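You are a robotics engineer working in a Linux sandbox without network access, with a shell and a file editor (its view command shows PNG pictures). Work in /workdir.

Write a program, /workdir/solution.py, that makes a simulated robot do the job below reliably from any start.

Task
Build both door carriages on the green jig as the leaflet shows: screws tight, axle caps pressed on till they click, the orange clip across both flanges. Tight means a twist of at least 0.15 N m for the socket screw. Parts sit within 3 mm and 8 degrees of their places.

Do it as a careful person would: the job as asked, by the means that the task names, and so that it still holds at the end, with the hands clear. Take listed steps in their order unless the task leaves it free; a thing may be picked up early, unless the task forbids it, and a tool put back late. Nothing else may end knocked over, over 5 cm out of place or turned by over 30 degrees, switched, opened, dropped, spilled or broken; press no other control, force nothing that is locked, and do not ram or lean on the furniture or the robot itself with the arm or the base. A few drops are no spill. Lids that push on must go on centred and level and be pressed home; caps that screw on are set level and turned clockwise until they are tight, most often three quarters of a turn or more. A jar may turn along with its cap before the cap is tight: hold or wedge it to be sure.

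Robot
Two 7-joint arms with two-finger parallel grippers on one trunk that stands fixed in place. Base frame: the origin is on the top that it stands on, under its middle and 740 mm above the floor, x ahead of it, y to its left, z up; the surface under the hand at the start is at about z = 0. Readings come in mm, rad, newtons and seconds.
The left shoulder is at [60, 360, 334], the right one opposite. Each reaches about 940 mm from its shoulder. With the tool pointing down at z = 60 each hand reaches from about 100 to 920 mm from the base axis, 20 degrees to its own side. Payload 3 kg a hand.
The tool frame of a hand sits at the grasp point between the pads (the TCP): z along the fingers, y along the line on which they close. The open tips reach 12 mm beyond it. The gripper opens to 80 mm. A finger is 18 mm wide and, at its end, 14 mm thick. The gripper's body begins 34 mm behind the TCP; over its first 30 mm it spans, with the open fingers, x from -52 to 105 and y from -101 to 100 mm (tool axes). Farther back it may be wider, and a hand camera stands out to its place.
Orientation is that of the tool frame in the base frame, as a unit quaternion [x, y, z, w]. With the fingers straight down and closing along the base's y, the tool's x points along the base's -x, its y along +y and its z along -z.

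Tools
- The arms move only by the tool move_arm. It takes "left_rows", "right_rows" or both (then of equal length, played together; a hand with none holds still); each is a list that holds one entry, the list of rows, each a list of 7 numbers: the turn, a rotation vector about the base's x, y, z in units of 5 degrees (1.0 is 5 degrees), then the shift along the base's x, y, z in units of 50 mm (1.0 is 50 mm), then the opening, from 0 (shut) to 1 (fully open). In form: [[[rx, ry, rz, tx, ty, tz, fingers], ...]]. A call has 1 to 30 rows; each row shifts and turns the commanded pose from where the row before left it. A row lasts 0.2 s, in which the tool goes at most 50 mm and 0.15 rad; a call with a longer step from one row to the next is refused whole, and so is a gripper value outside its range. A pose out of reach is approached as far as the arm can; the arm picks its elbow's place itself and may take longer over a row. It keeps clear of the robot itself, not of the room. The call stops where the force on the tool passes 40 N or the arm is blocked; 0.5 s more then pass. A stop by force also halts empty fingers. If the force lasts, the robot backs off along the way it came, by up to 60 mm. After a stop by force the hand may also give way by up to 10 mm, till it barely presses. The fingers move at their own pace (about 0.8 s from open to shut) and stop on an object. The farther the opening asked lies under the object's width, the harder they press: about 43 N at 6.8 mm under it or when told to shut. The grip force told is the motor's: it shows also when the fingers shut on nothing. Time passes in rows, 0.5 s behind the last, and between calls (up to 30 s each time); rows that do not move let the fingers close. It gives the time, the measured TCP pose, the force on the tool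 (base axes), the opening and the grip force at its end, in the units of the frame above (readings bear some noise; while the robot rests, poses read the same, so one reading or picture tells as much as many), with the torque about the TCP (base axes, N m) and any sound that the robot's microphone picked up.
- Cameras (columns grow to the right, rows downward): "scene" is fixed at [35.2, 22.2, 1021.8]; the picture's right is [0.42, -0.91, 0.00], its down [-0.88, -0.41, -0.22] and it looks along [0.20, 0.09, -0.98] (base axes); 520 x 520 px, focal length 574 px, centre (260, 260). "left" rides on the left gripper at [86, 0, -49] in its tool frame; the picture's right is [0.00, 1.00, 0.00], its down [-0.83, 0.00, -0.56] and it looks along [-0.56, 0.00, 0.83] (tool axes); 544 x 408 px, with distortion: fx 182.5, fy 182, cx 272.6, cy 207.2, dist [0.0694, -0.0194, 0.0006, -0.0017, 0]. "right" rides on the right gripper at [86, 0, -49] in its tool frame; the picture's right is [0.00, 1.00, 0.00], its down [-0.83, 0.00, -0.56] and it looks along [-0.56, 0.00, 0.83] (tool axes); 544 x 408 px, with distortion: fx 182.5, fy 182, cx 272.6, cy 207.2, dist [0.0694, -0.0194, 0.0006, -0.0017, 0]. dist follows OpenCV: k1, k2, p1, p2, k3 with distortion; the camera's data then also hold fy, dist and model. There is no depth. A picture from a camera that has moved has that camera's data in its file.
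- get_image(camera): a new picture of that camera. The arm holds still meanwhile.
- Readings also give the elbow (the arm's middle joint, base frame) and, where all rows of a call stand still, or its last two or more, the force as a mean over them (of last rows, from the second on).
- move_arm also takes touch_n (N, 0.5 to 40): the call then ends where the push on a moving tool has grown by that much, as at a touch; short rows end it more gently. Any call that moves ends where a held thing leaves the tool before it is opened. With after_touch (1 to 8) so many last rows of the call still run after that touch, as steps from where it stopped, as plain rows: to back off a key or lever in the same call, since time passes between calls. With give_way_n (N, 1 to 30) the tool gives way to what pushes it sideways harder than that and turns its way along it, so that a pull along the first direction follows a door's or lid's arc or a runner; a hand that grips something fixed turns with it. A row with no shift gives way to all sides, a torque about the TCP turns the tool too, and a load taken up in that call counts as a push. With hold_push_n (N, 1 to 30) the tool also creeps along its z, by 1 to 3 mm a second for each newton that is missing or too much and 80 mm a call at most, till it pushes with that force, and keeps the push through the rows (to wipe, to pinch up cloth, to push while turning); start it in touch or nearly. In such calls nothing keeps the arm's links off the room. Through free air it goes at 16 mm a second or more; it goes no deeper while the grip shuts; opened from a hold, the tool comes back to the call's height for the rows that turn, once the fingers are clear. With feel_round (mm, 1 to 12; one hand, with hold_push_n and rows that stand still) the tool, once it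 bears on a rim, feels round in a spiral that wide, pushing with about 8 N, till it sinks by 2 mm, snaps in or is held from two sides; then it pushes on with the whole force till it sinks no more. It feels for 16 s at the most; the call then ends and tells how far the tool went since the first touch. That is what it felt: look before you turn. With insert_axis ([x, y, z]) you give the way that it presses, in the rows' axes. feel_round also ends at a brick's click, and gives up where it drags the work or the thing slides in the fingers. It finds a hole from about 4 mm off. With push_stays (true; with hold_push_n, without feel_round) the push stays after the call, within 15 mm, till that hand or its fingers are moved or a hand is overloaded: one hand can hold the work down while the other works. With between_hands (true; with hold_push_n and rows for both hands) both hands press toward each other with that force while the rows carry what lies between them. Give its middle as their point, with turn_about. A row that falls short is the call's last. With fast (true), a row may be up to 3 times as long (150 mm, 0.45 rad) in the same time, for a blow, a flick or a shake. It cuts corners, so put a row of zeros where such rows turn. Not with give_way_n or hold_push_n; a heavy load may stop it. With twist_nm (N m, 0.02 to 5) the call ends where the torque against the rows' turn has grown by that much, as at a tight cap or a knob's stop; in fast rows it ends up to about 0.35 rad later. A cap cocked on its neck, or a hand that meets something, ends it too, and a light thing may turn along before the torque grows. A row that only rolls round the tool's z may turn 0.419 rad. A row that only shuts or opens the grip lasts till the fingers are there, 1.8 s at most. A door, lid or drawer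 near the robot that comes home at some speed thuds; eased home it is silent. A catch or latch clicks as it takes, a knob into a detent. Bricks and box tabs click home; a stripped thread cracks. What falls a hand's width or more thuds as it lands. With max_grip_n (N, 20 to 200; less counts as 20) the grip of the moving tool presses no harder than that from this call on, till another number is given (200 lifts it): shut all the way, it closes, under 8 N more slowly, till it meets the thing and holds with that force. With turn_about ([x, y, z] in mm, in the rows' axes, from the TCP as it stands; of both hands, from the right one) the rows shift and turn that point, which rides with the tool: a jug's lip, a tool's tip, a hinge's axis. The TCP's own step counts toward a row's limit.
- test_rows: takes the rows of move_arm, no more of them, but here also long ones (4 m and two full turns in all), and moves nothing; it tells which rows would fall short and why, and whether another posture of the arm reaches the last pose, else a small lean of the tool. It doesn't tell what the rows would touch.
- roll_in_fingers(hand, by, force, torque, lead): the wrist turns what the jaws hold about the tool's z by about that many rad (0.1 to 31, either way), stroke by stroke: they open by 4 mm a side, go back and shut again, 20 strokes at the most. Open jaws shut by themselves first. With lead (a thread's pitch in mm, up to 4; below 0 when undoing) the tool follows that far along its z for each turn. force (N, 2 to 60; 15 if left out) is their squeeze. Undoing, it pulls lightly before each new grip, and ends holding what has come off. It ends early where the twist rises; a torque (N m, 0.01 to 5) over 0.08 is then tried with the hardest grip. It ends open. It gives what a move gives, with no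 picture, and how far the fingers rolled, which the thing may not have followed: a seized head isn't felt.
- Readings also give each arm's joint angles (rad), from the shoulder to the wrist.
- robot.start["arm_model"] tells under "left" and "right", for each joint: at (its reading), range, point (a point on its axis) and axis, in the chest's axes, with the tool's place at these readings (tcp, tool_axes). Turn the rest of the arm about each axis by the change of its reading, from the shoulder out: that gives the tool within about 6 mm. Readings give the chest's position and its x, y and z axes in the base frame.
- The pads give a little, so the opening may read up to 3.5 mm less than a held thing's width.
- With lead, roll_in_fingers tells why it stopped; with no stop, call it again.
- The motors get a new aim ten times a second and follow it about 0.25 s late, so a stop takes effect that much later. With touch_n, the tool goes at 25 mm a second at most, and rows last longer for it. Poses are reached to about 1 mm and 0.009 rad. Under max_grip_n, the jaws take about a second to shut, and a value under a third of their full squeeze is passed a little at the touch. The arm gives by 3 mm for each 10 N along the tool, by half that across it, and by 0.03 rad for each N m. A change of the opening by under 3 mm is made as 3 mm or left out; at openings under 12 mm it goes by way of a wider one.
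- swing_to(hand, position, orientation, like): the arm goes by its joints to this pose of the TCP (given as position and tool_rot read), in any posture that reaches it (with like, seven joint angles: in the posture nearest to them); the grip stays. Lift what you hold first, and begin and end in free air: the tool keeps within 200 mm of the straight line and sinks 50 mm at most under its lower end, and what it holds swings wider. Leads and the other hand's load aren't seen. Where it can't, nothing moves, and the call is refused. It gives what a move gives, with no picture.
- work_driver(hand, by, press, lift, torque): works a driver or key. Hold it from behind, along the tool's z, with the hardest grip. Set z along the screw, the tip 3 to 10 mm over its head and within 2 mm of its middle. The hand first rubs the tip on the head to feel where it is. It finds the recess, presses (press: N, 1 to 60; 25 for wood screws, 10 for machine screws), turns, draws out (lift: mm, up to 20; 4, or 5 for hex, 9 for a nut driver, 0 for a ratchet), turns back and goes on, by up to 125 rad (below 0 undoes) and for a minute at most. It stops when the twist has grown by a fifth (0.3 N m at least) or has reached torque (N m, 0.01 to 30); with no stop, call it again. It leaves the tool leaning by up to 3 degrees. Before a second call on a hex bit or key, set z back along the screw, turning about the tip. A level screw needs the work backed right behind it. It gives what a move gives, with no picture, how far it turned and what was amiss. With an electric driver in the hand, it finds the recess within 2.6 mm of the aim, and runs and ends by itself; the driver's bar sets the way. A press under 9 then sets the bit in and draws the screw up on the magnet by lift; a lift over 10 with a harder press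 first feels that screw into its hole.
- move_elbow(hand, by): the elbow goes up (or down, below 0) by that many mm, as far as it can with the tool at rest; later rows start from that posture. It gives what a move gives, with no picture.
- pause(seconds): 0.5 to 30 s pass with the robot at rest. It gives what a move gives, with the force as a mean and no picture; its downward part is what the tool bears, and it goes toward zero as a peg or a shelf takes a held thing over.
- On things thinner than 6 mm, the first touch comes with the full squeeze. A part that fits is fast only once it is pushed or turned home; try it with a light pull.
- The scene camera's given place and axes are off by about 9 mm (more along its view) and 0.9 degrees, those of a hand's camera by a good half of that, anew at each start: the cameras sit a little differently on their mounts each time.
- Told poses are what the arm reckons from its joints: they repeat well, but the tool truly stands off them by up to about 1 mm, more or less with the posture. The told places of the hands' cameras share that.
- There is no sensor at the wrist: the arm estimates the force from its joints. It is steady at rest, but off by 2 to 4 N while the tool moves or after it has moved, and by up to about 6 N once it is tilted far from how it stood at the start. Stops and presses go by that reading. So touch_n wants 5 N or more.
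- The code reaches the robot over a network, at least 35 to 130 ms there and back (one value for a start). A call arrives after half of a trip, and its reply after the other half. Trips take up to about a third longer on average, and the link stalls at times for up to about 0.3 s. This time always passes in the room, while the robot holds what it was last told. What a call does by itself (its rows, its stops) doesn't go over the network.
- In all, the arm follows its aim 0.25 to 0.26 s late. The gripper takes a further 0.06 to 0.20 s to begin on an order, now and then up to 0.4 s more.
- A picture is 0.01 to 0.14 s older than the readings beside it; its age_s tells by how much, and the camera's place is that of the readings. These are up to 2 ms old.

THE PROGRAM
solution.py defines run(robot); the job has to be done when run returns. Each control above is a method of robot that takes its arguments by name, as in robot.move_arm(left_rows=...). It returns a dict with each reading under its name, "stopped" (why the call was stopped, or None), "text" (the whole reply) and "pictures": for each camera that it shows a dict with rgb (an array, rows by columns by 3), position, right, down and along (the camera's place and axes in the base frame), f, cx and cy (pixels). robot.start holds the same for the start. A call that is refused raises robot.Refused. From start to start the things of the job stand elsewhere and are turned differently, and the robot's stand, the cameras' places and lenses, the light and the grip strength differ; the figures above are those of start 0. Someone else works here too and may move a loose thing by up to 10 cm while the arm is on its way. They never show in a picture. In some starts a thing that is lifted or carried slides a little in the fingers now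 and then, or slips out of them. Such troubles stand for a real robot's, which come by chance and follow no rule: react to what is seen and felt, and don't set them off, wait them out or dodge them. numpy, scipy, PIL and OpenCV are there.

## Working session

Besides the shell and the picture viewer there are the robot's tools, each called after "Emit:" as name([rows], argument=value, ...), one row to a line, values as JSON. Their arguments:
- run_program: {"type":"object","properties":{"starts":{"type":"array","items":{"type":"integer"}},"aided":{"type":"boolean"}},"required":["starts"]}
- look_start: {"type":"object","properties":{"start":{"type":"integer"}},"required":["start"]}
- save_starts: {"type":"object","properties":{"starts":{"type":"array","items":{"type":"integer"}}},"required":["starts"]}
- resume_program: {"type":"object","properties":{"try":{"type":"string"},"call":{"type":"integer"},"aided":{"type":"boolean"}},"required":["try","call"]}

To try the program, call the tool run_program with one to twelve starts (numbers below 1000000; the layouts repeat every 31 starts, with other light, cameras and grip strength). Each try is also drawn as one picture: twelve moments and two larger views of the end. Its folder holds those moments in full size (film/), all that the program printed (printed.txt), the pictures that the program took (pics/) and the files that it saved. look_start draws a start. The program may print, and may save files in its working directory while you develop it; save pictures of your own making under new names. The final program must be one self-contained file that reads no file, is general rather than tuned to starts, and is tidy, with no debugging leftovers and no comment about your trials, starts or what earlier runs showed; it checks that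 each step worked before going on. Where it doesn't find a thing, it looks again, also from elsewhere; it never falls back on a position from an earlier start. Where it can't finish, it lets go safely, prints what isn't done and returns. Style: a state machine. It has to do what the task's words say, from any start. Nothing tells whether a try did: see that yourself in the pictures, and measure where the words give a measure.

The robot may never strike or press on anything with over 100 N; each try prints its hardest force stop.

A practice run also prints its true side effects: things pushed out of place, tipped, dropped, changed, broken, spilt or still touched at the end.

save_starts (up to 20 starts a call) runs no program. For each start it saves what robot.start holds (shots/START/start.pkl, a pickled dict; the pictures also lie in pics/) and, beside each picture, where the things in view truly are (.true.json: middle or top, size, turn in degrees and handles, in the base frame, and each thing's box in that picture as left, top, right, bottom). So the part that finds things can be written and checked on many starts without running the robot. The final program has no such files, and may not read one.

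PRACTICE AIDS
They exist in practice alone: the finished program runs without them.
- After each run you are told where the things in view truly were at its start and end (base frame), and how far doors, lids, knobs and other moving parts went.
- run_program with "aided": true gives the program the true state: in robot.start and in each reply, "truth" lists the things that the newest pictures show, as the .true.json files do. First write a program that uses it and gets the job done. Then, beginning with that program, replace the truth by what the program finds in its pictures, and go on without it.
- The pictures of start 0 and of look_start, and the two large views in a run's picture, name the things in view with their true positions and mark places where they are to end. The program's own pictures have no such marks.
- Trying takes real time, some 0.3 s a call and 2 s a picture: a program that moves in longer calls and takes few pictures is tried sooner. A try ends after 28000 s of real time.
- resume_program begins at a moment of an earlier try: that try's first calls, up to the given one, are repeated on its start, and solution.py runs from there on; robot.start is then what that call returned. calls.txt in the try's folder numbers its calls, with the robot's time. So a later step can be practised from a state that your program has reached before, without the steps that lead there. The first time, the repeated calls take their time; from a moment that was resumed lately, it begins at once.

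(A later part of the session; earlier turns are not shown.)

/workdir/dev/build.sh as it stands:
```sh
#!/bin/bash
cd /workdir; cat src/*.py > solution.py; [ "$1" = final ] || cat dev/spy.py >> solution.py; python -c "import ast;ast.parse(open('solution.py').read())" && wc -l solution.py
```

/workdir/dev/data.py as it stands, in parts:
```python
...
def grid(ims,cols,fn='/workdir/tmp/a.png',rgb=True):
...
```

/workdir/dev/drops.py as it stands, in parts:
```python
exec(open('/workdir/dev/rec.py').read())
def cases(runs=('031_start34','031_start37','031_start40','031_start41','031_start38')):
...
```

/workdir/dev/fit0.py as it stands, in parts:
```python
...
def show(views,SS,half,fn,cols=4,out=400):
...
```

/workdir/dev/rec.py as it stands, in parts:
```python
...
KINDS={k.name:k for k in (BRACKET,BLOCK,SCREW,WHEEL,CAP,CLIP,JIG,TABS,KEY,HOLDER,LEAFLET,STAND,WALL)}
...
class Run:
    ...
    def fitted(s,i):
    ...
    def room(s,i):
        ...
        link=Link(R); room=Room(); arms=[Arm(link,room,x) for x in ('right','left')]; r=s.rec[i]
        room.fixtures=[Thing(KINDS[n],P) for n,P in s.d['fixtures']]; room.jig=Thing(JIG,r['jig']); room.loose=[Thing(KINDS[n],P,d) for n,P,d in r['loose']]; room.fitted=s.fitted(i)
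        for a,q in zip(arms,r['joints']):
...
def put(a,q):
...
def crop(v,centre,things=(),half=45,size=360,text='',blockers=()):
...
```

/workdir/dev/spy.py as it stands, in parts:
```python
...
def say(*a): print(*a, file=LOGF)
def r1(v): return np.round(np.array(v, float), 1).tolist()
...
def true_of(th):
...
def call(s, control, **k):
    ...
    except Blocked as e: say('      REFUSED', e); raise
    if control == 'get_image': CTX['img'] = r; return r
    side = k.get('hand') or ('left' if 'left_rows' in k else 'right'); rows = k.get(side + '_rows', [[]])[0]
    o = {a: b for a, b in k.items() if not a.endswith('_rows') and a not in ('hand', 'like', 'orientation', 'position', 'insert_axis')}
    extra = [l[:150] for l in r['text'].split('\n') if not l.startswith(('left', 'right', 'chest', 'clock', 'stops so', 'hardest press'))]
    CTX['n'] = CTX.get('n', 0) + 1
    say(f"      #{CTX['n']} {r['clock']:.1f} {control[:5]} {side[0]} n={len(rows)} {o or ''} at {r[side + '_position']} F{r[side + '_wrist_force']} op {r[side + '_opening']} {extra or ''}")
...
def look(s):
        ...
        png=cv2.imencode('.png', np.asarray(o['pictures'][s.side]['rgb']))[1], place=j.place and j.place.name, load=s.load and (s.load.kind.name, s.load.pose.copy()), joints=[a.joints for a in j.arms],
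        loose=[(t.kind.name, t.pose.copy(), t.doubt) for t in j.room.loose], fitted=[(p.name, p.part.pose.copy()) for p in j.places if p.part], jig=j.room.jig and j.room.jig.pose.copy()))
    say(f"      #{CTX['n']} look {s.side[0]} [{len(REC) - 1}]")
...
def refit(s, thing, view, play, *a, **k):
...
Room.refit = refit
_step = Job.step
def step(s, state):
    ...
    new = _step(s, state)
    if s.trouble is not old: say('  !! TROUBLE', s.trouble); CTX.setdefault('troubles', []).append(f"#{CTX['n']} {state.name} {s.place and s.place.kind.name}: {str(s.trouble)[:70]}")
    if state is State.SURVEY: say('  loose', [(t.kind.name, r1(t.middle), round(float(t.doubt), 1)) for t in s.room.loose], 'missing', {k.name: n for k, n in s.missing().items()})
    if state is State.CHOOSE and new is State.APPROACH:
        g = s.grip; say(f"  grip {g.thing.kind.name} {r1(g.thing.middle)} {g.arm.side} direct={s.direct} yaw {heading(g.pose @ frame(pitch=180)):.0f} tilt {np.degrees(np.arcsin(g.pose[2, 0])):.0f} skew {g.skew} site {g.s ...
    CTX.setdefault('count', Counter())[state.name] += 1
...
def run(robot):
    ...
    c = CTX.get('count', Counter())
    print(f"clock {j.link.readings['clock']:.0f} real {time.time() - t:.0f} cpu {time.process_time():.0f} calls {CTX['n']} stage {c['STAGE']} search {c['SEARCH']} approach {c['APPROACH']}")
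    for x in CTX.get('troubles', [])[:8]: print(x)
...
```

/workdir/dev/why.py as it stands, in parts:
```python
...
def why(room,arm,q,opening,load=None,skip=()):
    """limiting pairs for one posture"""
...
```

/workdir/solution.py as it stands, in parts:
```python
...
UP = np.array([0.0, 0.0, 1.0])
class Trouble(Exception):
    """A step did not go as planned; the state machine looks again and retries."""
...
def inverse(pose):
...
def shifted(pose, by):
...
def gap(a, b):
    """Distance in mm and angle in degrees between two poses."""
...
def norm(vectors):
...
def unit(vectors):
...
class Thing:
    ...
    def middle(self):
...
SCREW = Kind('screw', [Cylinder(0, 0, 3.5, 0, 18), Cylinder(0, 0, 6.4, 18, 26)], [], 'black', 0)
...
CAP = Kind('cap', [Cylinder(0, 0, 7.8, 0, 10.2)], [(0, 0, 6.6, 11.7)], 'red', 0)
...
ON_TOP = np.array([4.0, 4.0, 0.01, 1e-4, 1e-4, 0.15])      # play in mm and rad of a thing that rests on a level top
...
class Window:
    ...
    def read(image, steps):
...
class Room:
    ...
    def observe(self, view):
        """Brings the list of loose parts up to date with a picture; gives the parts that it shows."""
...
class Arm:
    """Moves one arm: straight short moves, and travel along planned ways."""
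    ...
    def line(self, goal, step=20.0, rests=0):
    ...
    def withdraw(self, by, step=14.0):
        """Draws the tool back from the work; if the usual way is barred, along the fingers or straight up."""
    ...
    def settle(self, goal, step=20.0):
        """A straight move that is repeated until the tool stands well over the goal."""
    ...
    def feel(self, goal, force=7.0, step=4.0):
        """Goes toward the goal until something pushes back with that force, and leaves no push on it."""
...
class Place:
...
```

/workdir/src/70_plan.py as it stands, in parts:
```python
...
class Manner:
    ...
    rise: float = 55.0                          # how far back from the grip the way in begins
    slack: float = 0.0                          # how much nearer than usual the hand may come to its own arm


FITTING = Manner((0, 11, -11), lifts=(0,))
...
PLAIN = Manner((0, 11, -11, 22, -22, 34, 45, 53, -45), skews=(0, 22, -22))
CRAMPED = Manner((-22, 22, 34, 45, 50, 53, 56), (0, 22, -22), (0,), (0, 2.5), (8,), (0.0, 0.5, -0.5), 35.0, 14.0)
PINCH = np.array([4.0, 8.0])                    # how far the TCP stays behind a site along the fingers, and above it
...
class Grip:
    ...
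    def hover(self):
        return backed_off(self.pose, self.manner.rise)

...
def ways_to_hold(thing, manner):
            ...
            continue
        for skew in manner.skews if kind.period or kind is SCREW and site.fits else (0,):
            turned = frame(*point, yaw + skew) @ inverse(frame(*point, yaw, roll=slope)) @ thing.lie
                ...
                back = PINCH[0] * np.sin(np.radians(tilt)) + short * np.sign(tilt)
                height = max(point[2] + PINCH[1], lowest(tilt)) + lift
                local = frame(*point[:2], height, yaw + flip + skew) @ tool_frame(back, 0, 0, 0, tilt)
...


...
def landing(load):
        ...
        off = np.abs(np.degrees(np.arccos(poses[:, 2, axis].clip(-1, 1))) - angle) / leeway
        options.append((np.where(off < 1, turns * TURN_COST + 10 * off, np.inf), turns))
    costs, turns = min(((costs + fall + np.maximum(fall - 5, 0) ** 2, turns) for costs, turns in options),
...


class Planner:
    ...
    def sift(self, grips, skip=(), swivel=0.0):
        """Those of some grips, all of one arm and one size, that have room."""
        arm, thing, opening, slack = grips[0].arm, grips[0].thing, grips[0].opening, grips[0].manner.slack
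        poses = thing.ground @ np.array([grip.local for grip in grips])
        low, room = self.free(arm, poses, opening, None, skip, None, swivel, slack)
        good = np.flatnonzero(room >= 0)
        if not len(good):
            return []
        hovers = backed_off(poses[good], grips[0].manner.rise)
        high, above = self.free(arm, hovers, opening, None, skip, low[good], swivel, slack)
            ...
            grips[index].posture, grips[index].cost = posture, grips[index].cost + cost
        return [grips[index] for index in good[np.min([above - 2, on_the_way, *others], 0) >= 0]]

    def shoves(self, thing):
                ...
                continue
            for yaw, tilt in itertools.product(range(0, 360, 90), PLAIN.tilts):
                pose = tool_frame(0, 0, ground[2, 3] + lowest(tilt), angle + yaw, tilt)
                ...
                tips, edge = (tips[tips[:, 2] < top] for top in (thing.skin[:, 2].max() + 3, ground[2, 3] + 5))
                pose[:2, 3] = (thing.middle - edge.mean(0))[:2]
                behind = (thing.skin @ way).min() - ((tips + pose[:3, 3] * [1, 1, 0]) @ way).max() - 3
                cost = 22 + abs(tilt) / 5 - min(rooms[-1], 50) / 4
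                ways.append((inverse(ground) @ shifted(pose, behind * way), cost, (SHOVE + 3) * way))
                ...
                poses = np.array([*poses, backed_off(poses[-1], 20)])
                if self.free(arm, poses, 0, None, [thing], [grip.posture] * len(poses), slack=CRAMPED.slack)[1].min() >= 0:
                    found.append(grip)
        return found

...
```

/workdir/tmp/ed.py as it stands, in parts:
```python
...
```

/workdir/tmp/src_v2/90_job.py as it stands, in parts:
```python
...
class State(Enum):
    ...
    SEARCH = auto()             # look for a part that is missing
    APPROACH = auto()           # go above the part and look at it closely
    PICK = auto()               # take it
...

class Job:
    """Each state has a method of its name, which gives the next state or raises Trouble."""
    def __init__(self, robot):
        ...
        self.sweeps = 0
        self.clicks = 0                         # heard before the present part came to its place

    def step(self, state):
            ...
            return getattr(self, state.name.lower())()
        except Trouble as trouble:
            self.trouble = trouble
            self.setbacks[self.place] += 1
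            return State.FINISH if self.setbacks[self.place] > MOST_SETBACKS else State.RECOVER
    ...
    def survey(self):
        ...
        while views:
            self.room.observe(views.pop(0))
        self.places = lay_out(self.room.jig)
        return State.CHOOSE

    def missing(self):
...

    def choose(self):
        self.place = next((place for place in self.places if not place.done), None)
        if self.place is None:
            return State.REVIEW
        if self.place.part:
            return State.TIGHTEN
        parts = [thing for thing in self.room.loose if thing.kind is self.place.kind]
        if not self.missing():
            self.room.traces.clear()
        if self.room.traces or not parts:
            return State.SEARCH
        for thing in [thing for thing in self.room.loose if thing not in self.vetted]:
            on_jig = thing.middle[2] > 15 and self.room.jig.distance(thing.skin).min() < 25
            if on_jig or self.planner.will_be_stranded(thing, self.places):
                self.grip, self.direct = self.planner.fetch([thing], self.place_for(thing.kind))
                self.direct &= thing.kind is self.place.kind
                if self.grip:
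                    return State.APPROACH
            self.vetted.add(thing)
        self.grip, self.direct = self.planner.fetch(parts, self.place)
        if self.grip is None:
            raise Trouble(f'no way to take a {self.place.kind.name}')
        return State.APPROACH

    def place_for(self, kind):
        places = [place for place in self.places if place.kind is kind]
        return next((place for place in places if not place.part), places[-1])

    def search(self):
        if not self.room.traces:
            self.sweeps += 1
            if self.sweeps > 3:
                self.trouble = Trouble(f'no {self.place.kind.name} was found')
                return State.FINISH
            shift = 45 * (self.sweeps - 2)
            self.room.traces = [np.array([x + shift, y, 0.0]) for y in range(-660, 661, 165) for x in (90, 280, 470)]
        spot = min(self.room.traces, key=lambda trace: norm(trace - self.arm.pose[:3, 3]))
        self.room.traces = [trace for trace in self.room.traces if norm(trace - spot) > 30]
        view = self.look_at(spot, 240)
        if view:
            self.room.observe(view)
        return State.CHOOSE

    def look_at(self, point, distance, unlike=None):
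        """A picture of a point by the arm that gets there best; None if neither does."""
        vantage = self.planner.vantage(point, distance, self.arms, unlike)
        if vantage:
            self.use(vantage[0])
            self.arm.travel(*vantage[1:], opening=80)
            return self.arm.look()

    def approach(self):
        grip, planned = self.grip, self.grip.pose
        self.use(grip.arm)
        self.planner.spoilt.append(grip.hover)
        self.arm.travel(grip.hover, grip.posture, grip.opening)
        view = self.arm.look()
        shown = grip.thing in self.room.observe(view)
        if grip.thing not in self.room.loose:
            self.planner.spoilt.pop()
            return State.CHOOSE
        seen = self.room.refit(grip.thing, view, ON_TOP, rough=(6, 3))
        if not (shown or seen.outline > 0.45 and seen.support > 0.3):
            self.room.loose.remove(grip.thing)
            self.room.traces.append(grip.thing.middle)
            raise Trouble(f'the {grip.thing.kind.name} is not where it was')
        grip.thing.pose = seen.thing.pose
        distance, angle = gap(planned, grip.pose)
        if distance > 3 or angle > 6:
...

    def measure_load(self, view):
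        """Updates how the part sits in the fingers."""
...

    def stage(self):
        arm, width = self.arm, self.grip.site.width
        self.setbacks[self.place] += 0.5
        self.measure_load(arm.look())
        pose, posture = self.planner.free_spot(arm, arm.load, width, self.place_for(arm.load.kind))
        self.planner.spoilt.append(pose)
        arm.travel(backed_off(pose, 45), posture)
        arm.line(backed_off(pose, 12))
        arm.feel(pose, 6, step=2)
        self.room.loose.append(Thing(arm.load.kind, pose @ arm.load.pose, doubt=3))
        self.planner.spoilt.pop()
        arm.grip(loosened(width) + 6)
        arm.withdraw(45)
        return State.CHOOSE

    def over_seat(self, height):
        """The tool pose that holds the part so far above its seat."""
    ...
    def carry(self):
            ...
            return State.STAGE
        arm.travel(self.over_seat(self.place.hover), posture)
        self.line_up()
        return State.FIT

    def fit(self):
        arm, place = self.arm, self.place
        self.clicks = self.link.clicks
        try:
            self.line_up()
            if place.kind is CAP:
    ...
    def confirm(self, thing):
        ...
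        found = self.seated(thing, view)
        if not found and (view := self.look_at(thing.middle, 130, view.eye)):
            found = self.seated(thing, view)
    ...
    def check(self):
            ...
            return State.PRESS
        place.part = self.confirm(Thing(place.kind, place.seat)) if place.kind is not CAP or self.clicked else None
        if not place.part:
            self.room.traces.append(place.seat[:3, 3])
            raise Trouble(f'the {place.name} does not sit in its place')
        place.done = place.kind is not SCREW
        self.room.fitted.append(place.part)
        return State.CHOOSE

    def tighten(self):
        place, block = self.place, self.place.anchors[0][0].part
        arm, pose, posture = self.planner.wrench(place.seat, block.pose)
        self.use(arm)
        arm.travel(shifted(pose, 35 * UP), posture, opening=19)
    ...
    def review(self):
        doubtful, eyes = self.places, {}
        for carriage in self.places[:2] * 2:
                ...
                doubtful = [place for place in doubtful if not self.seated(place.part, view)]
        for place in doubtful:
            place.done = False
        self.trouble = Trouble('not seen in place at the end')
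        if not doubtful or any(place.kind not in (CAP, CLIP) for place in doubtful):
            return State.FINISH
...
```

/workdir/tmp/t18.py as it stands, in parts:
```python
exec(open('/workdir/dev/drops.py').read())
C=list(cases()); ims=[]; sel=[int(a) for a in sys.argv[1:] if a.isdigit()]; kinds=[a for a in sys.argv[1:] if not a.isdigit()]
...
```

```bash
cd /workdir; python - <<'E'
exec(open('tmp/ed.py').read())
J='90_job.py'
sub(J,'''    APPROACH = auto() ''','''    INSPECT = auto()            # find out how a part lies that has turned up
    SHOVE = auto()              # push a part out of a corner
    APPROACH = auto() ''')
sub(J,'''        self.clicks = 0                         # heard before the present part came to its place''','''        self.clicks = 0                         # heard before the present part was taken''')
sub(J,'''        except Trouble as trouble:
            self.trouble = trouble
''','''        except (Trouble, ArithmeticError, LookupError, ValueError, cv2.error) as trouble:
            self.trouble = trouble
            if self.grip:
                self.grip.thing.checked = False
''')
sub(J,'''            self.room.observe(views.pop(0))
''','''            self.room.observe(views.pop(0))
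        for thing in self.room.loose:
            thing.checked = True
''')
cut(J,'    def choose(self):','    def place_for','''    def choose(self):
        self.place, self.grip = next((place for place in self.places if not place.done), None), None
        if self.place is None:
            return State.REVIEW
        if self.place.part:
            return State.TIGHTEN
        if not all(thing.checked for thing in self.room.loose):
            return State.INSPECT
        parts = [thing for thing in self.room.loose if thing.kind is self.place.kind]
        if not self.missing():
            self.room.traces, self.sweeps = [], 0
        elif self.room.traces or not parts or not self.sweeps:
            return State.SEARCH
        for thing in [thing for thing in self.room.loose if thing not in self.vetted]:
            on_jig = thing.middle[2] > 15 and self.room.jig.distance(thing.skin).min() < 25
            if on_jig or thing.astray is not None or self.planner.will_be_stranded(thing, self.places):
                self.grip, self.direct = self.planner.fetch([thing], self.place_for(thing.kind))
                self.direct &= thing.kind is self.place.kind
                if self.grip:
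                    break
            self.vetted.add(thing)
        else:
            self.grip, self.direct = self.planner.fetch(parts, self.place)
        if self.grip is None:
            for thing in parts:
                thing.checked = False
            raise Trouble(f'no way to take a {self.place.kind.name}')
        return State.APPROACH if self.grip.shove is None else State.SHOVE

''')
cut(J,'    def search(self):','    def measure_load','''    def search(self):
        room = self.room
        if not room.traces:
            self.sweeps += 1
            if self.sweeps > 3:
                self.trouble = Trouble(f'no {self.place.kind.name} was found')
                return State.FINISH
            shift, room.mirages = (0, 45, -45)[self.sweeps - 1], []
            room.traces = [np.array([x + shift, y, 0.0]) for y in range(-660, 661, 165) for x in (90, 280, 470)]
        spot = min(room.traces, key=lambda trace: norm(trace - self.arm.pose[:3, 3]))
        room.traces = [trace for trace in room.traces if norm(trace - spot) > 30]
        if view := self.look_at(spot, 240):
            room.observe(view)
            for kind in self.missing():
                room.find_clue(view, kind)
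        return State.CHOOSE

    def look_at(self, point, distance, unlike=()):
        """A picture of a point by the arm that gets there best; None if neither does."""
        vantage = self.planner.vantage(point, distance, unlike)
        if vantage is None:
            return None
        arm, pose, posture = vantage
        self.use(arm)
        with self.planner.trying(pose):
            arm.travel(pose, posture, opening=80)
        return arm.look()

    def inspect(self):
        room, place, views = self.room, self.place, []
        clue = next(thing for thing in room.loose if not thing.checked)
        while len(views) < 3 and (view := self.look_at(clue.middle, 130 + 0.6 * clue.kind.radius, views)):
            views.append(view)
        room.loose.remove(clue)
        seen = views and locate(clue.kind, [room.sight(view, clue.kind) for view in views], clue.middle, room.things)
        if not (seen and seen.sound):
            room.mirages.append(clue)
            room.traces.append(clue.middle * [1, 1, 0])
            return State.CHOOSE
        thing = settled(seen.thing)
        if thing.kind is place.kind and is_near(thing, place.seat):
            return self.accept(thing) if thing.kind is not CAP or self.clicked else State.PRESS
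        room.loose.append(thing)
        return State.CHOOSE

    def shove(self):
        grip, start = self.grip, self.grip.pose
        self.use(grip.arm)
        with self.planner.trying(grip.hover):
            self.arm.travel(grip.hover, grip.posture, opening=0)
            self.arm.feel(start, 9)
            if gap(self.arm.pose, start)[0] > 2.5:
                raise Trouble(f'the fingers met something beside the {grip.thing.kind.name}')
            self.arm.feel(shifted(start, grip.shove), 9)
        self.setbacks[self.place] += 1
        grip.thing.pose = shifted(grip.thing.pose, 0.8 * (self.arm.pose - start)[:3, 3])
        grip.thing.checked = False
        self.arm.line(shifted(self.arm.pose, -4 * unit(grip.shove)))
        self.arm.withdraw(40)
        return State.CHOOSE

    def approach(self):
        grip, thing, planned = self.grip, self.grip.thing, self.grip.pose
        self.use(grip.arm)
        with self.planner.trying(grip.hover):
            self.arm.travel(grip.hover, grip.posture, grip.opening)
            view = self.arm.look()
            shown = thing in self.room.observe(view)
            if thing not in self.room.loose:
                return State.CHOOSE
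            seen = self.room.refit(thing, view, ON_TOP, rough=(6, 3) if thing.astray is None else ())
            if not (shown or seen.outline > 0.45 and seen.support > 0.3 or thing.astray is not None and seen.support > 0.15):
                raise Trouble(f'the {thing.kind.name} is not where it was')
        thing.pose = seen.thing.pose
        distance, angle = gap(planned, grip.pose)
        if distance > 3 or angle > 6:
            self.setbacks[self.place] += 0.5
            self.vetted.discard(thing)
            return State.CHOOSE
        return State.PICK

    def pick(self):
        arm, grip, goal, kind = self.arm, self.grip, self.grip.pose, self.grip.thing.kind
        with self.planner.trying(grip.hover):
            arm.settle(backed_off(goal, 24))
            arm.feel(goal, 9)
            if gap(arm.pose, goal)[0] > 2.5:
                raise Trouble(f'the fingers met something on their way to the {kind.name}')
            arm.grip(0)
            if not max(grip.width - 4, 1.5) < arm.opening < grip.width + 1.5:
                raise Trouble(f'the fingers did not close on the {kind.name}')
        across = arm.pose[:3, 1]
        lying = shifted(goal @ grip.held, across * (across @ (arm.pose - goal)[:3, 3]))
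        self.room.loose.remove(grip.thing)
        level = np.c_[np.cross(across, UP), across, UP]
        seen = self.room.refit(Thing(kind, lying), arm.look(), GRIPPED, axes=level)
        arm.load = Thing(kind, inverse(arm.pose) @ (seen.thing.pose if seen.support > 0.3 else lying))
        self.clicks = self.link.clicks
        arm.withdraw(22)
        return State.CARRY if self.direct else State.STAGE

''')
cut(J,'    def stage(self):','    def over_seat','''    def stage(self):
        arm, grip = self.arm, self.grip
        self.setbacks[self.place] += 0.5
        self.measure_load(arm.look())
        pose, posture, lying = self.planner.lay_down(grip, self.place_for(arm.load.kind))
        with self.planner.trying(pose):
            arm.travel(backed_off(pose, 25), posture)
        arm.line(backed_off(pose, 12))
        arm.feel(pose, 6, step=2)
        lying.doubt, lying.checked = 3, grip.thing.checked and grip.thing.astray is None
        self.room.loose.append(lying)
        arm.grip(loosened(grip.width) + 6)
        arm.withdraw(40)
        return State.CHOOSE

''')
s=open('src/'+J).read().replace('self.grip.site.width','self.grip.width'); open('src/'+J,'w').write(s)
sub(J,'''        arm.travel(self.over_seat(self.place.hover), posture)
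''','''        with self.planner.trying(self.over_seat(self.place.hover)):
            arm.travel(self.over_seat(self.place.hover), posture)
''')
sub(J,'''        self.clicks = self.link.clicks
        try:
            self.line_up()''','''        try:
            self.line_up()''')
sub(J,'self.look_at(thing.middle, 130, view.eye)','self.look_at(thing.middle, 130, [view])')
cut(J,'        place.part = self.confirm(Thing(place.kind','    def tighten','''        part = self.confirm(Thing(place.kind, place.seat)) if place.kind is not CAP or self.clicked else None
        if not part:
            self.room.traces.append(place.seat[:3, 3])
            raise Trouble(f'the {place.name} does not sit in its place')
        return self.accept(part)

    def accept(self, part):
        self.place.part, self.place.done = part, part.kind is not SCREW
        self.room.fitted.append(part)
        return State.CHOOSE

''')
cut(J,'        doubtful, eyes = self.places, {}','        for place in doubtful:\n            place.done = False','''        doubtful, views = self.places, {carriage: [] for carriage in self.places[:2]}
        for carriage in self.places[:2] * 2:
            if doubtful and (view := self.look_at(carriage.part.middle, 150, views[carriage])):
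                views[carriage].append(view)
                doubtful = [place for place in doubtful if not self.seated(place.part, view)]
        if not doubtful:
            return State.FINISH
''')
sub(J,'if not doubtful or any(place.kind not in','if any(place.kind not in')
sub(J,'''class Job:''','''def is_near(thing, seat):
    """Whether a located part is at a seat, for all that its turn about its own axis may not show."""
    turn = gap(thing.pose, seat)[1] if thing.kind.period else np.degrees(np.arccos(min(thing.pose[2, 2], 1)))
    return norm(thing.middle - carry(seat, thing.kind.middle)) < 3 and min(turn, abs(turn - thing.kind.period)) < 8


class Job:''')
# spy
P='/workdir/dev/spy.py'
sub(P,'''    if control == 'get_image': CTX['img'] = r; return r
''','''    if control == 'get_image': CTX['img'] = r; return r
    if control == 'test_rows':
        CTX['n'] = CTX.get('n', 0) + 1; say(f"      #{CTX['n']} test", r['text'][:400].replace('\\n', ' | ')); return r
''')
sub(P,"loose=[(t.kind.name, t.pose.copy(), t.doubt) for t in j.room.loose]","loose=[(t.kind.name, t.pose.copy(), t.doubt, t.checked, t.astray) for t in j.room.loose]")
sub(P,"    if s.trouble is not old: say(","    if s.trouble is not old and not isinstance(s.trouble, Trouble): print(''.join(traceback.format_exception(s.trouble))[-600:])\n    if s.trouble is not old: say(")
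sub(P,"new is State.APPROACH:","new in (State.APPROACH, State.SHOVE):")
sub(P,"skew {g.skew} site {g.site.x},{g.site.y} op","shove {g.shove is not None and r1(g.shove)} astray {g.thing.astray is not None} at {r1(g.local[:3, 3])} w {g.width} op")
sub(P,"_step = Job.step","""_locate = locate
def locate(kind, *a):
    seen = _locate(kind, *a); t = seen.thing
    say(f"    locate {kind.name} {r1(t.middle)} tilt {np.degrees(np.arccos(t.pose[2, 2].clip(-1, 1))):.0f} out {seen.outline:.2f} sup {seen.support:.2f} shown {seen.shown:.2f}", true_of(t)); return seen
_step = Job.step""")
sub(P,"search {c['SEARCH']}","search {c['SEARCH']} inspect {c['INSPECT']} shove {c['SHOVE']}")
sub('/workdir/dev/rec.py',"room.loose=[Thing(KINDS[n],P,d) for n,P,d in r['loose']]","room.loose=[Thing(KINDS[k[0]],*k[1:]) for k in r['loose']]")
E
dev/build.sh; python -m pyflakes solution.py 2>&1 | head
cat > tmp/t19.py <<'E'
exec(open('/workdir/dev/drops.py').read())
C=list(cases()); sel=[int(a) for a in sys.argv[1:] if a.isdigit()]
rng=np.random.default_rng(0); Arm.reaches=lambda s,p: True
def tl(p): return round(float(np.degrees(np.arcsin(p[2,0]))))
for n,(R,name,kind,I,t,moved) in enumerate(C):
    if (sel and n not in sel): continue
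    room,arms=R.room(I[0]); v=R.view(I[0]); before=list(room.loose); room.observe(v); new=[x for x in room.loose if not x.checked and x.kind is kind]
    how='obs'
    if not any(norm(x.middle-t['centre'])<25 for x in new):
        how='clue'
        for _ in range(4): room.find_clue(v,kind)
        new=[x for x in room.loose if not x.checked and x.kind is kind]
    d=[round(norm((x.middle-t['centre'])[:2])) for x in new]
    room,arms=R.room(I[1]); V=[R.view(i) for i in I[1:]]
    s=locate(kind,[room.sight(v,kind) for v in V],np.array(t['centre'])+rng.normal(size=3)*6,room.things); th=settled(s.thing); room.loose.append(th)
    pl=Planner(room); places=lay_out(room.jig); place=[p for p in places if p.kind is kind][-1]; out=''; t0=time.time()
    for step in range(4):
        g,direct=pl.fetch([th],place)
        if not g: out+=' NONE'; break
        out+=f" | {'direct' if direct else 'shove' if g.shove is not None else 'cramp' if g.manner is CRAMPED else ''} t{tl(g.pose)} w{g.width} c{g.cost:.0f}"
        if direct or g.shove is not None or g.thing is not th: break
        room.loose.remove(th); room.working=g.arm; put(g.arm,g.posture); g.arm.load=g.load
        for a in arms:
            if a is not g.arm: put(a,a.parking)
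        P,q,th=pl.lay_down(g,place); out+=f" lay t{tl(P)} part {np.degrees(np.arccos((P@g.held)[2,2].clip(-1,1))):.0f} low {carry(P@g.held,kind.skin)[:,2].min():.0f}"
        g.arm.load=None; put(g.arm,q); room.loose.append(th)
    print(n,kind.name,t['tilt'],'z',t['centre'][2],how,d,'' if s.sound else 'UNSOUND',out,f'{time.time()-t0:.0f}s')
E
python tmp/t19.py
```

```text
2407 solution.py
python3.13: No module named pyflakes
0 cap 90 z 8.0 obs [2]   |  t0 w12 c33 lay t-16 part 90 low -0 |  t-11 w16 c13 lay t52 part 27 low 2 | direct t0 w16 c1 3s
1 block 12 z 32.0 clue [1, 31]   |  t0 w22 c4 lay t-14 part 1 low -0 | direct t0 w22 c1 2s
2 cap 120 z 8.0 obs [72, 2]   |  t11 w16 c40 lay t-20 part 90 low 0 |  t-11 w16 c15 lay t52 part 27 low 2 | direct t0 w16 c1 2s
3 screw 79 z 5.0 obs [1]   | direct t41 w13 c5 0s
4 wheel 90 z 39.0 clue [5]   |  t0 w12 c97 lay t0 part 90 low -0 |  t0 w34 c8 lay t56 part 34 low -0 | direct t0 w34 c1 3s
5 wheel 11 z 27.0 obs [2]   |  t0 w34 c6 lay t-8 part 1 low 0 | direct t0 w34 c0 1s
6 clip 90 z 7.0 obs [1]   |  t45 w18 c58 lay t-44 part 90 low 1 |  t-22 w14 c16 lay t56 part 12 low 0 | direct t0 w14 c1 5s
7 screw 76 z 28.0 clue [2]   NONE 1s
8 block 90 z 11.0 obs [1]   |  t0 w51 c33 lay t0 part 90 low 0 |  t-11 w51 c17 lay t54 part 25 low 1 | direct t0 w22 c6 3s
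9 screw 94 z 25.0 clue [0, 57]   |  t22 w13 c11 lay t14 part 80 low -0 | direct t45 w13 c1 1s
10 wheel 166 z 32.0 clue [2]   |  t0 w34 c7 lay t-10 part 2 low -0 | direct t0 w34 c4 1s
11 cap 180 z 6.0 obs [1]   |  t-22 w16 c50 lay t52 part 105 low 2 |  t-22 w16 c22 lay t52 part 31 low 2 | direct t0 w16 c1 5s
12 cap 180 z 6.0 obs [126, 2]   |  t0 w16 c94 lay t0 part 179 low 0 |  t-22 w16 c46 lay t52 part 106 low 2 |  t-22 w16 c23 lay t52 part 32 low 2 | direct t0 w16 c1 6s
13 wheel 34 z 32.0 clue [2, 111, 371]   |  t0 w34 c10 lay t20 part 7 low -0 | direct t0 w34 c0 1s
14 wheel 90 z 17.0 clue [171, 3]   |  t-22 w34 c17 lay t48 part 159 low 0 | direct t0 w34 c1 1s
15 block 90 z 11.0 obs [2]   |  t-11 w51 c20 lay t56 part 24 low 4 | direct t0 w22 c6 1s
16 wheel 0 z 6.0 obs [2]   | direct t-11 w34 c5 0s
17 wheel 168 z 31.0 clue [258]   |  t11 w34 c13 lay t18 part 1 low -0 | direct t0 w34 c4 1s
18 block 0 z 29.0 obs [2]   |  t0 w22 c4 lay t0 part 1 low 0 | direct t0 w22 c0 2s
19 clip 90 z 25.0 obs [3]   |  t34 w18 c45 lay t-56 part 90 low -0 |  t-22 w14 c16 lay t56 part 12 low -0 | direct t0 w14 c2 5s
20 cap 90 z 8.0 obs [1]   NONE 1s
21 cap 90 z 8.0 obs [194, 0]   |  t-22 w16 c15 lay t52 part 16 low 3 | direct t0 w16 c4 1s
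22 cap 120 z 26.0 obs [2, 367]   |  t0 w16 c37 lay t34 part 90 low 2 |  t-11 w16 c14 lay t52 part 27 low 2 | direct t0 w16 c1 2s
23 bracket 26 z 51.0 clue [20]   NONE 4s
24 screw 79 z 23.0 obs [1]   |  t0 w13 c12 lay t0 part 79 low -0 | direct t41 w13 c4 1s
25 block 0 z 11.0 obs [1, 128]   |  t0 w51 c2 lay t0 part 0 low 0 |  t0 w22 c0 lay t0 part 0 low 0 |  t0 w22 c0 lay t0 part 0 low 0 |  t0 w22 c0 lay t0 part 0 low 0 43s
26 wheel 0 z 6.0 obs [1]   | direct t0 w34 c1 0s
27 cap 0 z 6.0 obs [2, 374]   | direct t0 w16 c1 0s
28 wheel 180 z 6.0 obs [1]   | direct t0 w34 c0 0s
29 wheel 172 z 26.0 obs [148, 1]   |  t0 w34 c3 lay t6 part 1 low 0 | direct t11 w34 c2 2s
30 cap 180 z 24.0 obs [1]   |  t-22 w16 c51 lay t52 part 104 low 2 |  t-22 w16 c20 lay t52 part 30 low 2 | direct t0 w16 c1 4s
31 screw 80 z 5.0 obs [1]   |  t0 w13 c3 lay t0 part 79 low -1 | direct t45 w13 c5 1s
32 cap 8 z 29.0 clue [25, 2, 109]   |  t0 w16 c6 lay t6 part 1 low 0 | direct t0 w16 c0 1s
33 clip 90 z 7.0 obs [3]   |  t45 w18 c48 lay t-46 part 90 low -0 |  t-45 w14 c16 lay t40 part 5 low -0 | direct t0 w14 c4 4s
34 wheel 180 z 6.0 obs [1]   | direct t0 w34 c2 0s
35 wheel 180 z 6.0 obs [1, 289, 160]   | direct t0 w34 c1 0s
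36 block 90 z 11.0 obs [1]   |  t-11 w14 c38 lay t-12 part 90 low 0 |  t-11 w51 c17 lay t54 part 25 low 1 | direct t0 w22 c6 2s
37 cap 180 z 24.0 obs [138, 1]   NONE 2s
38 screw 80 z 5.0 obs [1]   |  t0 w13 c2 lay t0 part 79 low -1 | direct t41 w13 c4 1s
39 wheel 0 z 6.0 obs [1]   | direct t11 w34 c3 0s
40 cap 90 z 26.0 obs [2]   |  t0 w16 c8 lay t18 part 0 low 0 | direct t0 w16 c1 2s
41 screw 79 z 27.0 clue [1]   |  t11 w13 c11 lay t14 part 80 low 0 | direct t41 w13 c6 1s
42 block 0 z 11.0 obs [1]   |  t-11 w51 c12 lay t-11 part 0 low 0 | direct t0 w22 c8 1s
43 cap 90 z 8.0 clue [399, 9]   NONE 0s
44 wheel 180 z 6.0 obs [0]   | direct t0 w34 c1 0s
45 cap 0 z 6.0 obs [0, 226]   | direct t0 w16 c1 0s
46 cap 0 z 28.0 clue [64, 1]   |  t0 w16 c5 lay t2 part 0 low 0 | direct t0 w16 c0 2s
47 clip 87 z 30.0 clue [1]   |  t45 w18 c46 lay t-50 part 90 low -0 |  t-22 w14 c16 lay t56 part 12 low -0 | direct t11 w14 c3 4s
48 wheel 180 z 6.0 obs [1]   |  t22 w34 c5 lay t22 part 0 low -0 | direct t0 w34 c1 1s
49 screw 79 z 27.0 clue [173, 0, 181, 161]   |  t-11 w13 c18 lay t-8 part 79 low 0 | direct t45 w13 c1 1s
50 block 64 z 37.0 clue [4]   | cramp t53 w51 c28 lay t-12 part 0 low 0 | direct t0 w22 c5 2s
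```

```bash
cd /workdir; cat > tmp/t20.py <<'E'
exec(open('/workdir/dev/drops.py').read())
from why import why
C=list(cases()); ims=[]
for n in map(int,sys.argv[1:]):
    R,name,kind,I,t,moved=C[n]; room,arms=R.room(I[1]); V=[R.view(i) for i in I[1:]]
    s=locate(kind,[room.sight(v,kind) for v in V],np.array(t['centre']),room.things); th=settled(s.thing); room.loose.append(th)
    ims+=[crop(v,th.middle,[th],half=90,size=300,text=str(n)) for v in V[:2]]
    pl=Planner(room); print(n,[(o.kind.name,round(o.distance(th.skin).min())) for o in pl.neighbours(th,25)],len(pl.shoves(th)))
    res=[]
    for local,held,w,more,c in ways_to_hold(th,PLAIN):
        P=th.ground@local
        for a in arms[:1] if th.middle[1]<0 else arms[1:]:
            q,f=a.chain.solve(P[None])
            if f[0]: res.append((why(room,a,q[0],max(w+7+more,13))[0],w,round(heading(P@frame(pitch=180))),round(np.degrees(np.arcsin(P[2,0])))))
    print(sorted(res,reverse=True)[:4])
grid(ims,4)
E
python tmp/t20.py 7 20 37 43
```

```text
7 [('bracket', 0), ('jig', 1)] 0
[((-0.3, 'bracket', 'finger'), 13, 111, -11), ((-0.3, 'bracket', 'finger'), 13, 111, -11), ((-0.3, 'bracket', 'finger'), 13, -69, 11), ((-0.3, 'bracket', 'finger'), 13, -69, 11)]
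20 [('wheel', 24), ('bracket', 21), ('jig', 1)] 0
[((-7.4, 'jig', 'finger'), 12, -142, 11), ((-7.8, 'jig', 'finger'), 12, 38, 53), ((-8.1, 'jig', 'finger'), 16, -51, 0), ((-8.1, 'jig', 'finger'), 16, -52, 0)]
37 [('bracket', 1), ('jig', 3)] 0
[((0.3, 'bracket', 'finger'), 16, 8, 0), ((0.3, 'bracket', 'finger'), 16, 8, 0), ((0.3, 'bracket', 'finger'), 16, -172, 0), ((0.3, 'bracket', 'finger'), 16, -172, 0)]
43 [('key holder', 3)] 0
[((-9.9, 'key holder', 'finger'), 12, -144, -22), ((-9.9, 'key holder', 'finger'), 12, -144, -22), ((-10.7, 'key holder', 'finger'), 12, 36, 45), ((-10.7, 'key holder', 'finger'), 12, 36, 45)]
```

View /workdir/tmp/a.png

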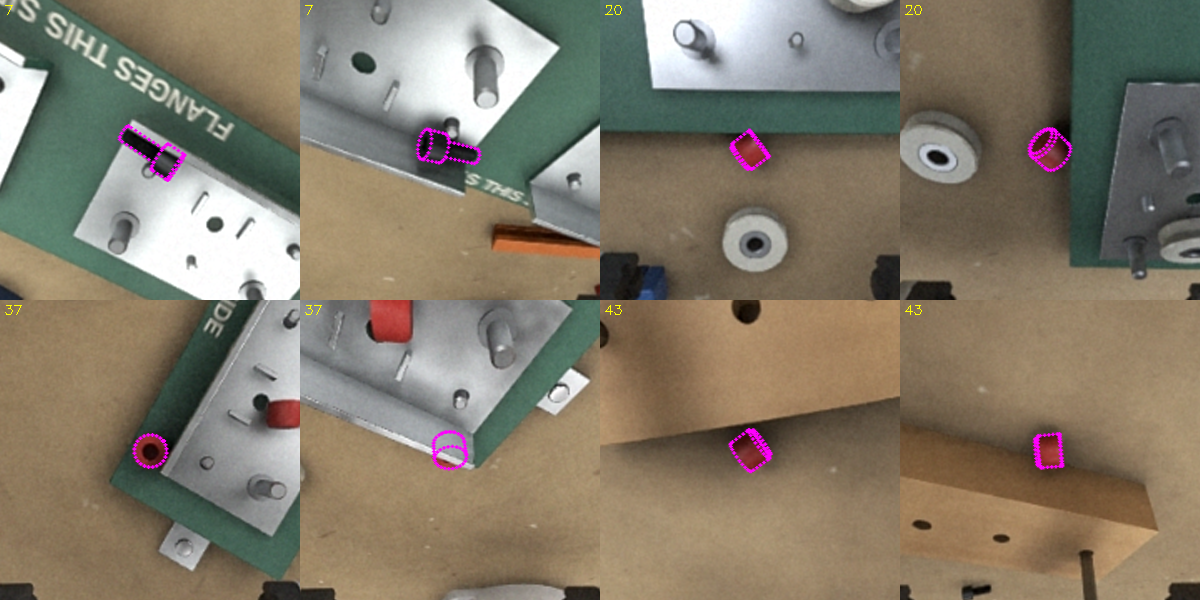

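```bash
cd /workdir; python - <<'E'
exec(open('tmp/ed.py').read())
P='70_plan.py'
sub(P,"CRAMPED = Manner((-22, 22, 34, 45, 50, 53, 56), (0, 22, -22), (0,), (0, 2.5), (8,), (0.0, 0.5, -0.5), 35.0, 14.0)",
"CRAMPED = Manner((0, -20, 20, 34, 45, 50, 53, 56), (0, 18, -18, 36, -36), (0,), (0, 2.5, 5), (8,), (0, 0.5, -0.5), 35, 14)")
cut(P,"        for skew in manner.skews if kind.period","                height = max(point",'''        turnable = site.fits if kind is SCREW else kind.period or abs(thing.lie[2, 2]) < 0.8
        for skew in manner.skews if turnable else (0,):
            turned = frame(*point, yaw + skew) @ inverse(frame(*point, yaw, roll=slope)) @ thing.lie
            for flip, tilt, lift, short in itertools.product(flips, manner.tilts, lifts, manner.shorts):
                if short > 3 and abs(tilt) > 25 and kind is not WHEEL:
                    continue
                back = PINCH[0] * np.sin(np.radians(tilt)) + np.copysign(short, tilt)
''')
sub(P,"turns * TURN_COST + 10 * off, np.inf)","turns * TURN_COST + 18 * off ** 2, np.inf)")
sub(P,"for yaw, tilt in itertools.product(range(0, 360, 90), PLAIN.tilts):","for yaw, tilt, aside in itertools.product(range(0, 360, 90), PLAIN.tilts, (0, 4, -4)):")
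sub(P,"pose[:2, 3] = (thing.middle - edge.mean(0))[:2]","pose[:2, 3] = (thing.middle - edge.mean(0) + aside * np.cross(UP, way))[:2]")
sub(P,"cost = 22 + abs(tilt) / 5 - min","cost = 22 + abs(tilt) / 5 + abs(aside) - min")
sub('90_job.py',"if not max(grip.width - 4, 1.5) < arm.opening < grip.width + 1.5:","if not max(grip.width - 4, 1.5) < arm.opening < grip.width + (1.5 if self.direct else 5):")
E
python tmp/t19.py 0 2 7 8 11 20 21 22 36 37 43 50
cat > tmp/t14.py <<'E'
exec(open('/workdir/tmp/t7.py').read().split("if __name__")[0])
Arm.reaches=lambda s,p: True
for k,kind,at in ((2,SCREW,[421,-421]),(11,CAP,[119,-261])):
    room,arms,pl,put=setup(k); t0=time.time()
    th=min([t for t in room.loose if t.kind is kind],key=lambda t:norm(t.middle[:2]-at))
    G=sorted(pl.grips(th,CRAMPED)+pl.shoves(th),key=lambda g:g.cost); print(k,len(G),time.time()-t0)
    for g in G[:8]: print('  ',g.arm.side,round(heading(g.pose@frame(pitch=180))),tiltof(g.pose),g.pose[:3,3],g.shove,round(g.cost,1))
E
python tmp/t14.py
```

```text
0 cap 90 z 8.0 obs [2]   |  t-22 w16 c25 lay t52 part 18 low 3 | direct t0 w16 c2 2s
2 cap 120 z 8.0 obs [72, 2]   |  t11 w16 c40 lay t-20 part 90 low -0 |  t-22 w16 c14 lay t52 part 16 low 3 | direct t0 w16 c1 6s
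7 screw 76 z 28.0 clue [2]   NONE 2s
8 block 90 z 11.0 obs [1]   |  t0 w51 c33 lay t0 part 90 low -0 |  t-22 w51 c24 lay t52 part 16 low 2 | direct t0 w22 c6 3s
11 cap 180 z 6.0 obs [1]   |  t-22 w16 c50 lay t54 part 103 low 4 |  t-22 w16 c26 lay t54 part 27 low 4 | direct t0 w16 c1 11s
20 cap 90 z 8.0 obs [1]   | cramp t0 w12 c55 lay t-24 part 90 low 0 |  t34 w16 c24 lay t-26 part 30 low 1 | direct t0 w16 c1 6s
21 cap 90 z 8.0 obs [194, 0]   |  t-22 w16 c14 lay t52 part 15 low 3 | direct t0 w16 c4 1s
22 cap 120 z 26.0 obs [2, 367]   |  t0 w16 c37 lay t-26 part 98 low 2 |  t-22 w16 c21 lay t52 part 24 low 3 | direct t11 w16 c3 5s
36 block 90 z 11.0 obs [1]   |  t-11 w14 c37 lay t-12 part 90 low -0 |  t-22 w51 c18 lay t52 part 16 low 2 | direct t0 w22 c6 3s
37 cap 180 z 24.0 obs [138, 1]   | shove t0 w0 c26 4s
43 cap 90 z 8.0 clue [399, 9]   NONE 2s
50 block 64 z 37.0 clue [4]   | cramp t-20 w51 c25 lay t44 part 1 low 0 | direct t0 w22 c6 3s
2 1 0.7870767116546631
   right -75 53 [ 388. -437.   16.] [56. 15. -0.] 38.4
11 60 1.2143871784210205
   right 60 53 [ 121. -259.   16.] None 19.5
   right 15 56 [ 122. -260.   19.] None 20.1
   right 30 56 [ 122. -260.   19.] None 20.1
   right 45 56 [ 122. -259.   19.] None 20.2
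   right 60 56 [ 121. -258.   19.] None 20.3
   right 75 56 [ 120. -258.   19.] None 20.3
   right 90 56 [ 119. -258.   19.] None 20.4
   right 60 53 [ 121. -259.   16.] None 21.3
```

```bash
cd /workdir; python - <<'E'
exec(open('tmp/ed.py').read())
P='70_plan.py'
sub(P,"(0, 0.5, -0.5), 35, 14)","(0, 0.5, -0.5),\n                 rise=35, slack=13, least=-1.2)")
sub(P,"may come to its own arm\n","may come to its own arm\n    least: float = 0.0                          # the room that has to be left beyond the usual margins\n")
sub(P,"""        arm, thing, opening, slack = grips[0].arm, grips[0].thing, grips[0].opening, grips[0].manner.slack
""","""        arm, thing, opening, manner = grips[0].arm, grips[0].thing, grips[0].opening, grips[0].manner
        slack = manner.slack
""")
sub(P,"good = np.flatnonzero(room >= 0)\n        if not len(good):\n            return []","good = np.flatnonzero(room >= manner.least)\n        if not len(good):\n            return []")
sub(P,"grips[0].manner.rise","manner.rise")
sub(P,"on_the_way, *others], 0) >= 0]]","on_the_way, *others], 0) >= manner.least]]")
sub(P,"range(0, 360, 90), PLAIN.tilts, (0, 4, -4))","range(0, 360, 90), CRAMPED.tilts, (0, 4, -4))")
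sub(P,"""                if self.free(arm, poses, 0, None, [thing], [grip.posture] * len(poses), slack=CRAMPED.slack)[1].min() >= 0:
""","""                room = self.free(arm, poses, 0, None, [thing], [grip.posture] * len(poses), slack=CRAMPED.slack)[1]
                if room.min() >= CRAMPED.least:
""")
E
python tmp/t19.py 7 20 37 43; python tmp/t14.py; dev/build.sh
```

```text
7 screw 76 z 28.0 clue [2]   | cramp t0 w27 c21 lay t0 part 79 low -0 | direct t45 w13 c1 3s
20 cap 90 z 8.0 obs [1]   | cramp t0 w12 c52 lay t-16 part 90 low 0 |  t34 w16 c24 lay t-26 part 30 low 1 | direct t0 w16 c1 7s
37 cap 180 z 24.0 obs [138, 1]   | shove t0 w0 c26 4s
43 cap 90 z 8.0 clue [399, 9]   NONE 2s
2 5 0.7701067924499512
   right -75 56 [ 387. -436.   19.] [56. 15. -0.] 35.4
   right -75 53 [ 387. -433.   16.] [56. 15. -0.] 35.5
   right -75 53 [ 388. -437.   16.] [56. 15. -0.] 38.4
   right -60 56 [ 459. -410.   19.] [-50. -29.  -0.] 38.7
   right -75 56 [ 389. -439.   19.] [56. 15. -0.] 39.4
11 65 1.0321316719055176
   right 15 56 [ 122. -260.   19.] None 20.1
   right 30 56 [ 122. -260.   19.] None 20.1
   right 60 53 [ 121. -259.   16.] None 20.1
   right 45 56 [ 122. -259.   19.] None 20.2
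   right 60 56 [ 121. -258.   19.] None 20.3
   right 75 56 [ 120. -258.   19.] None 20.3
   right 90 56 [ 119. -258.   19.] None 20.4
   right 15 56 [ 122. -260.   19.] None 21.9
2414 solution.py
```

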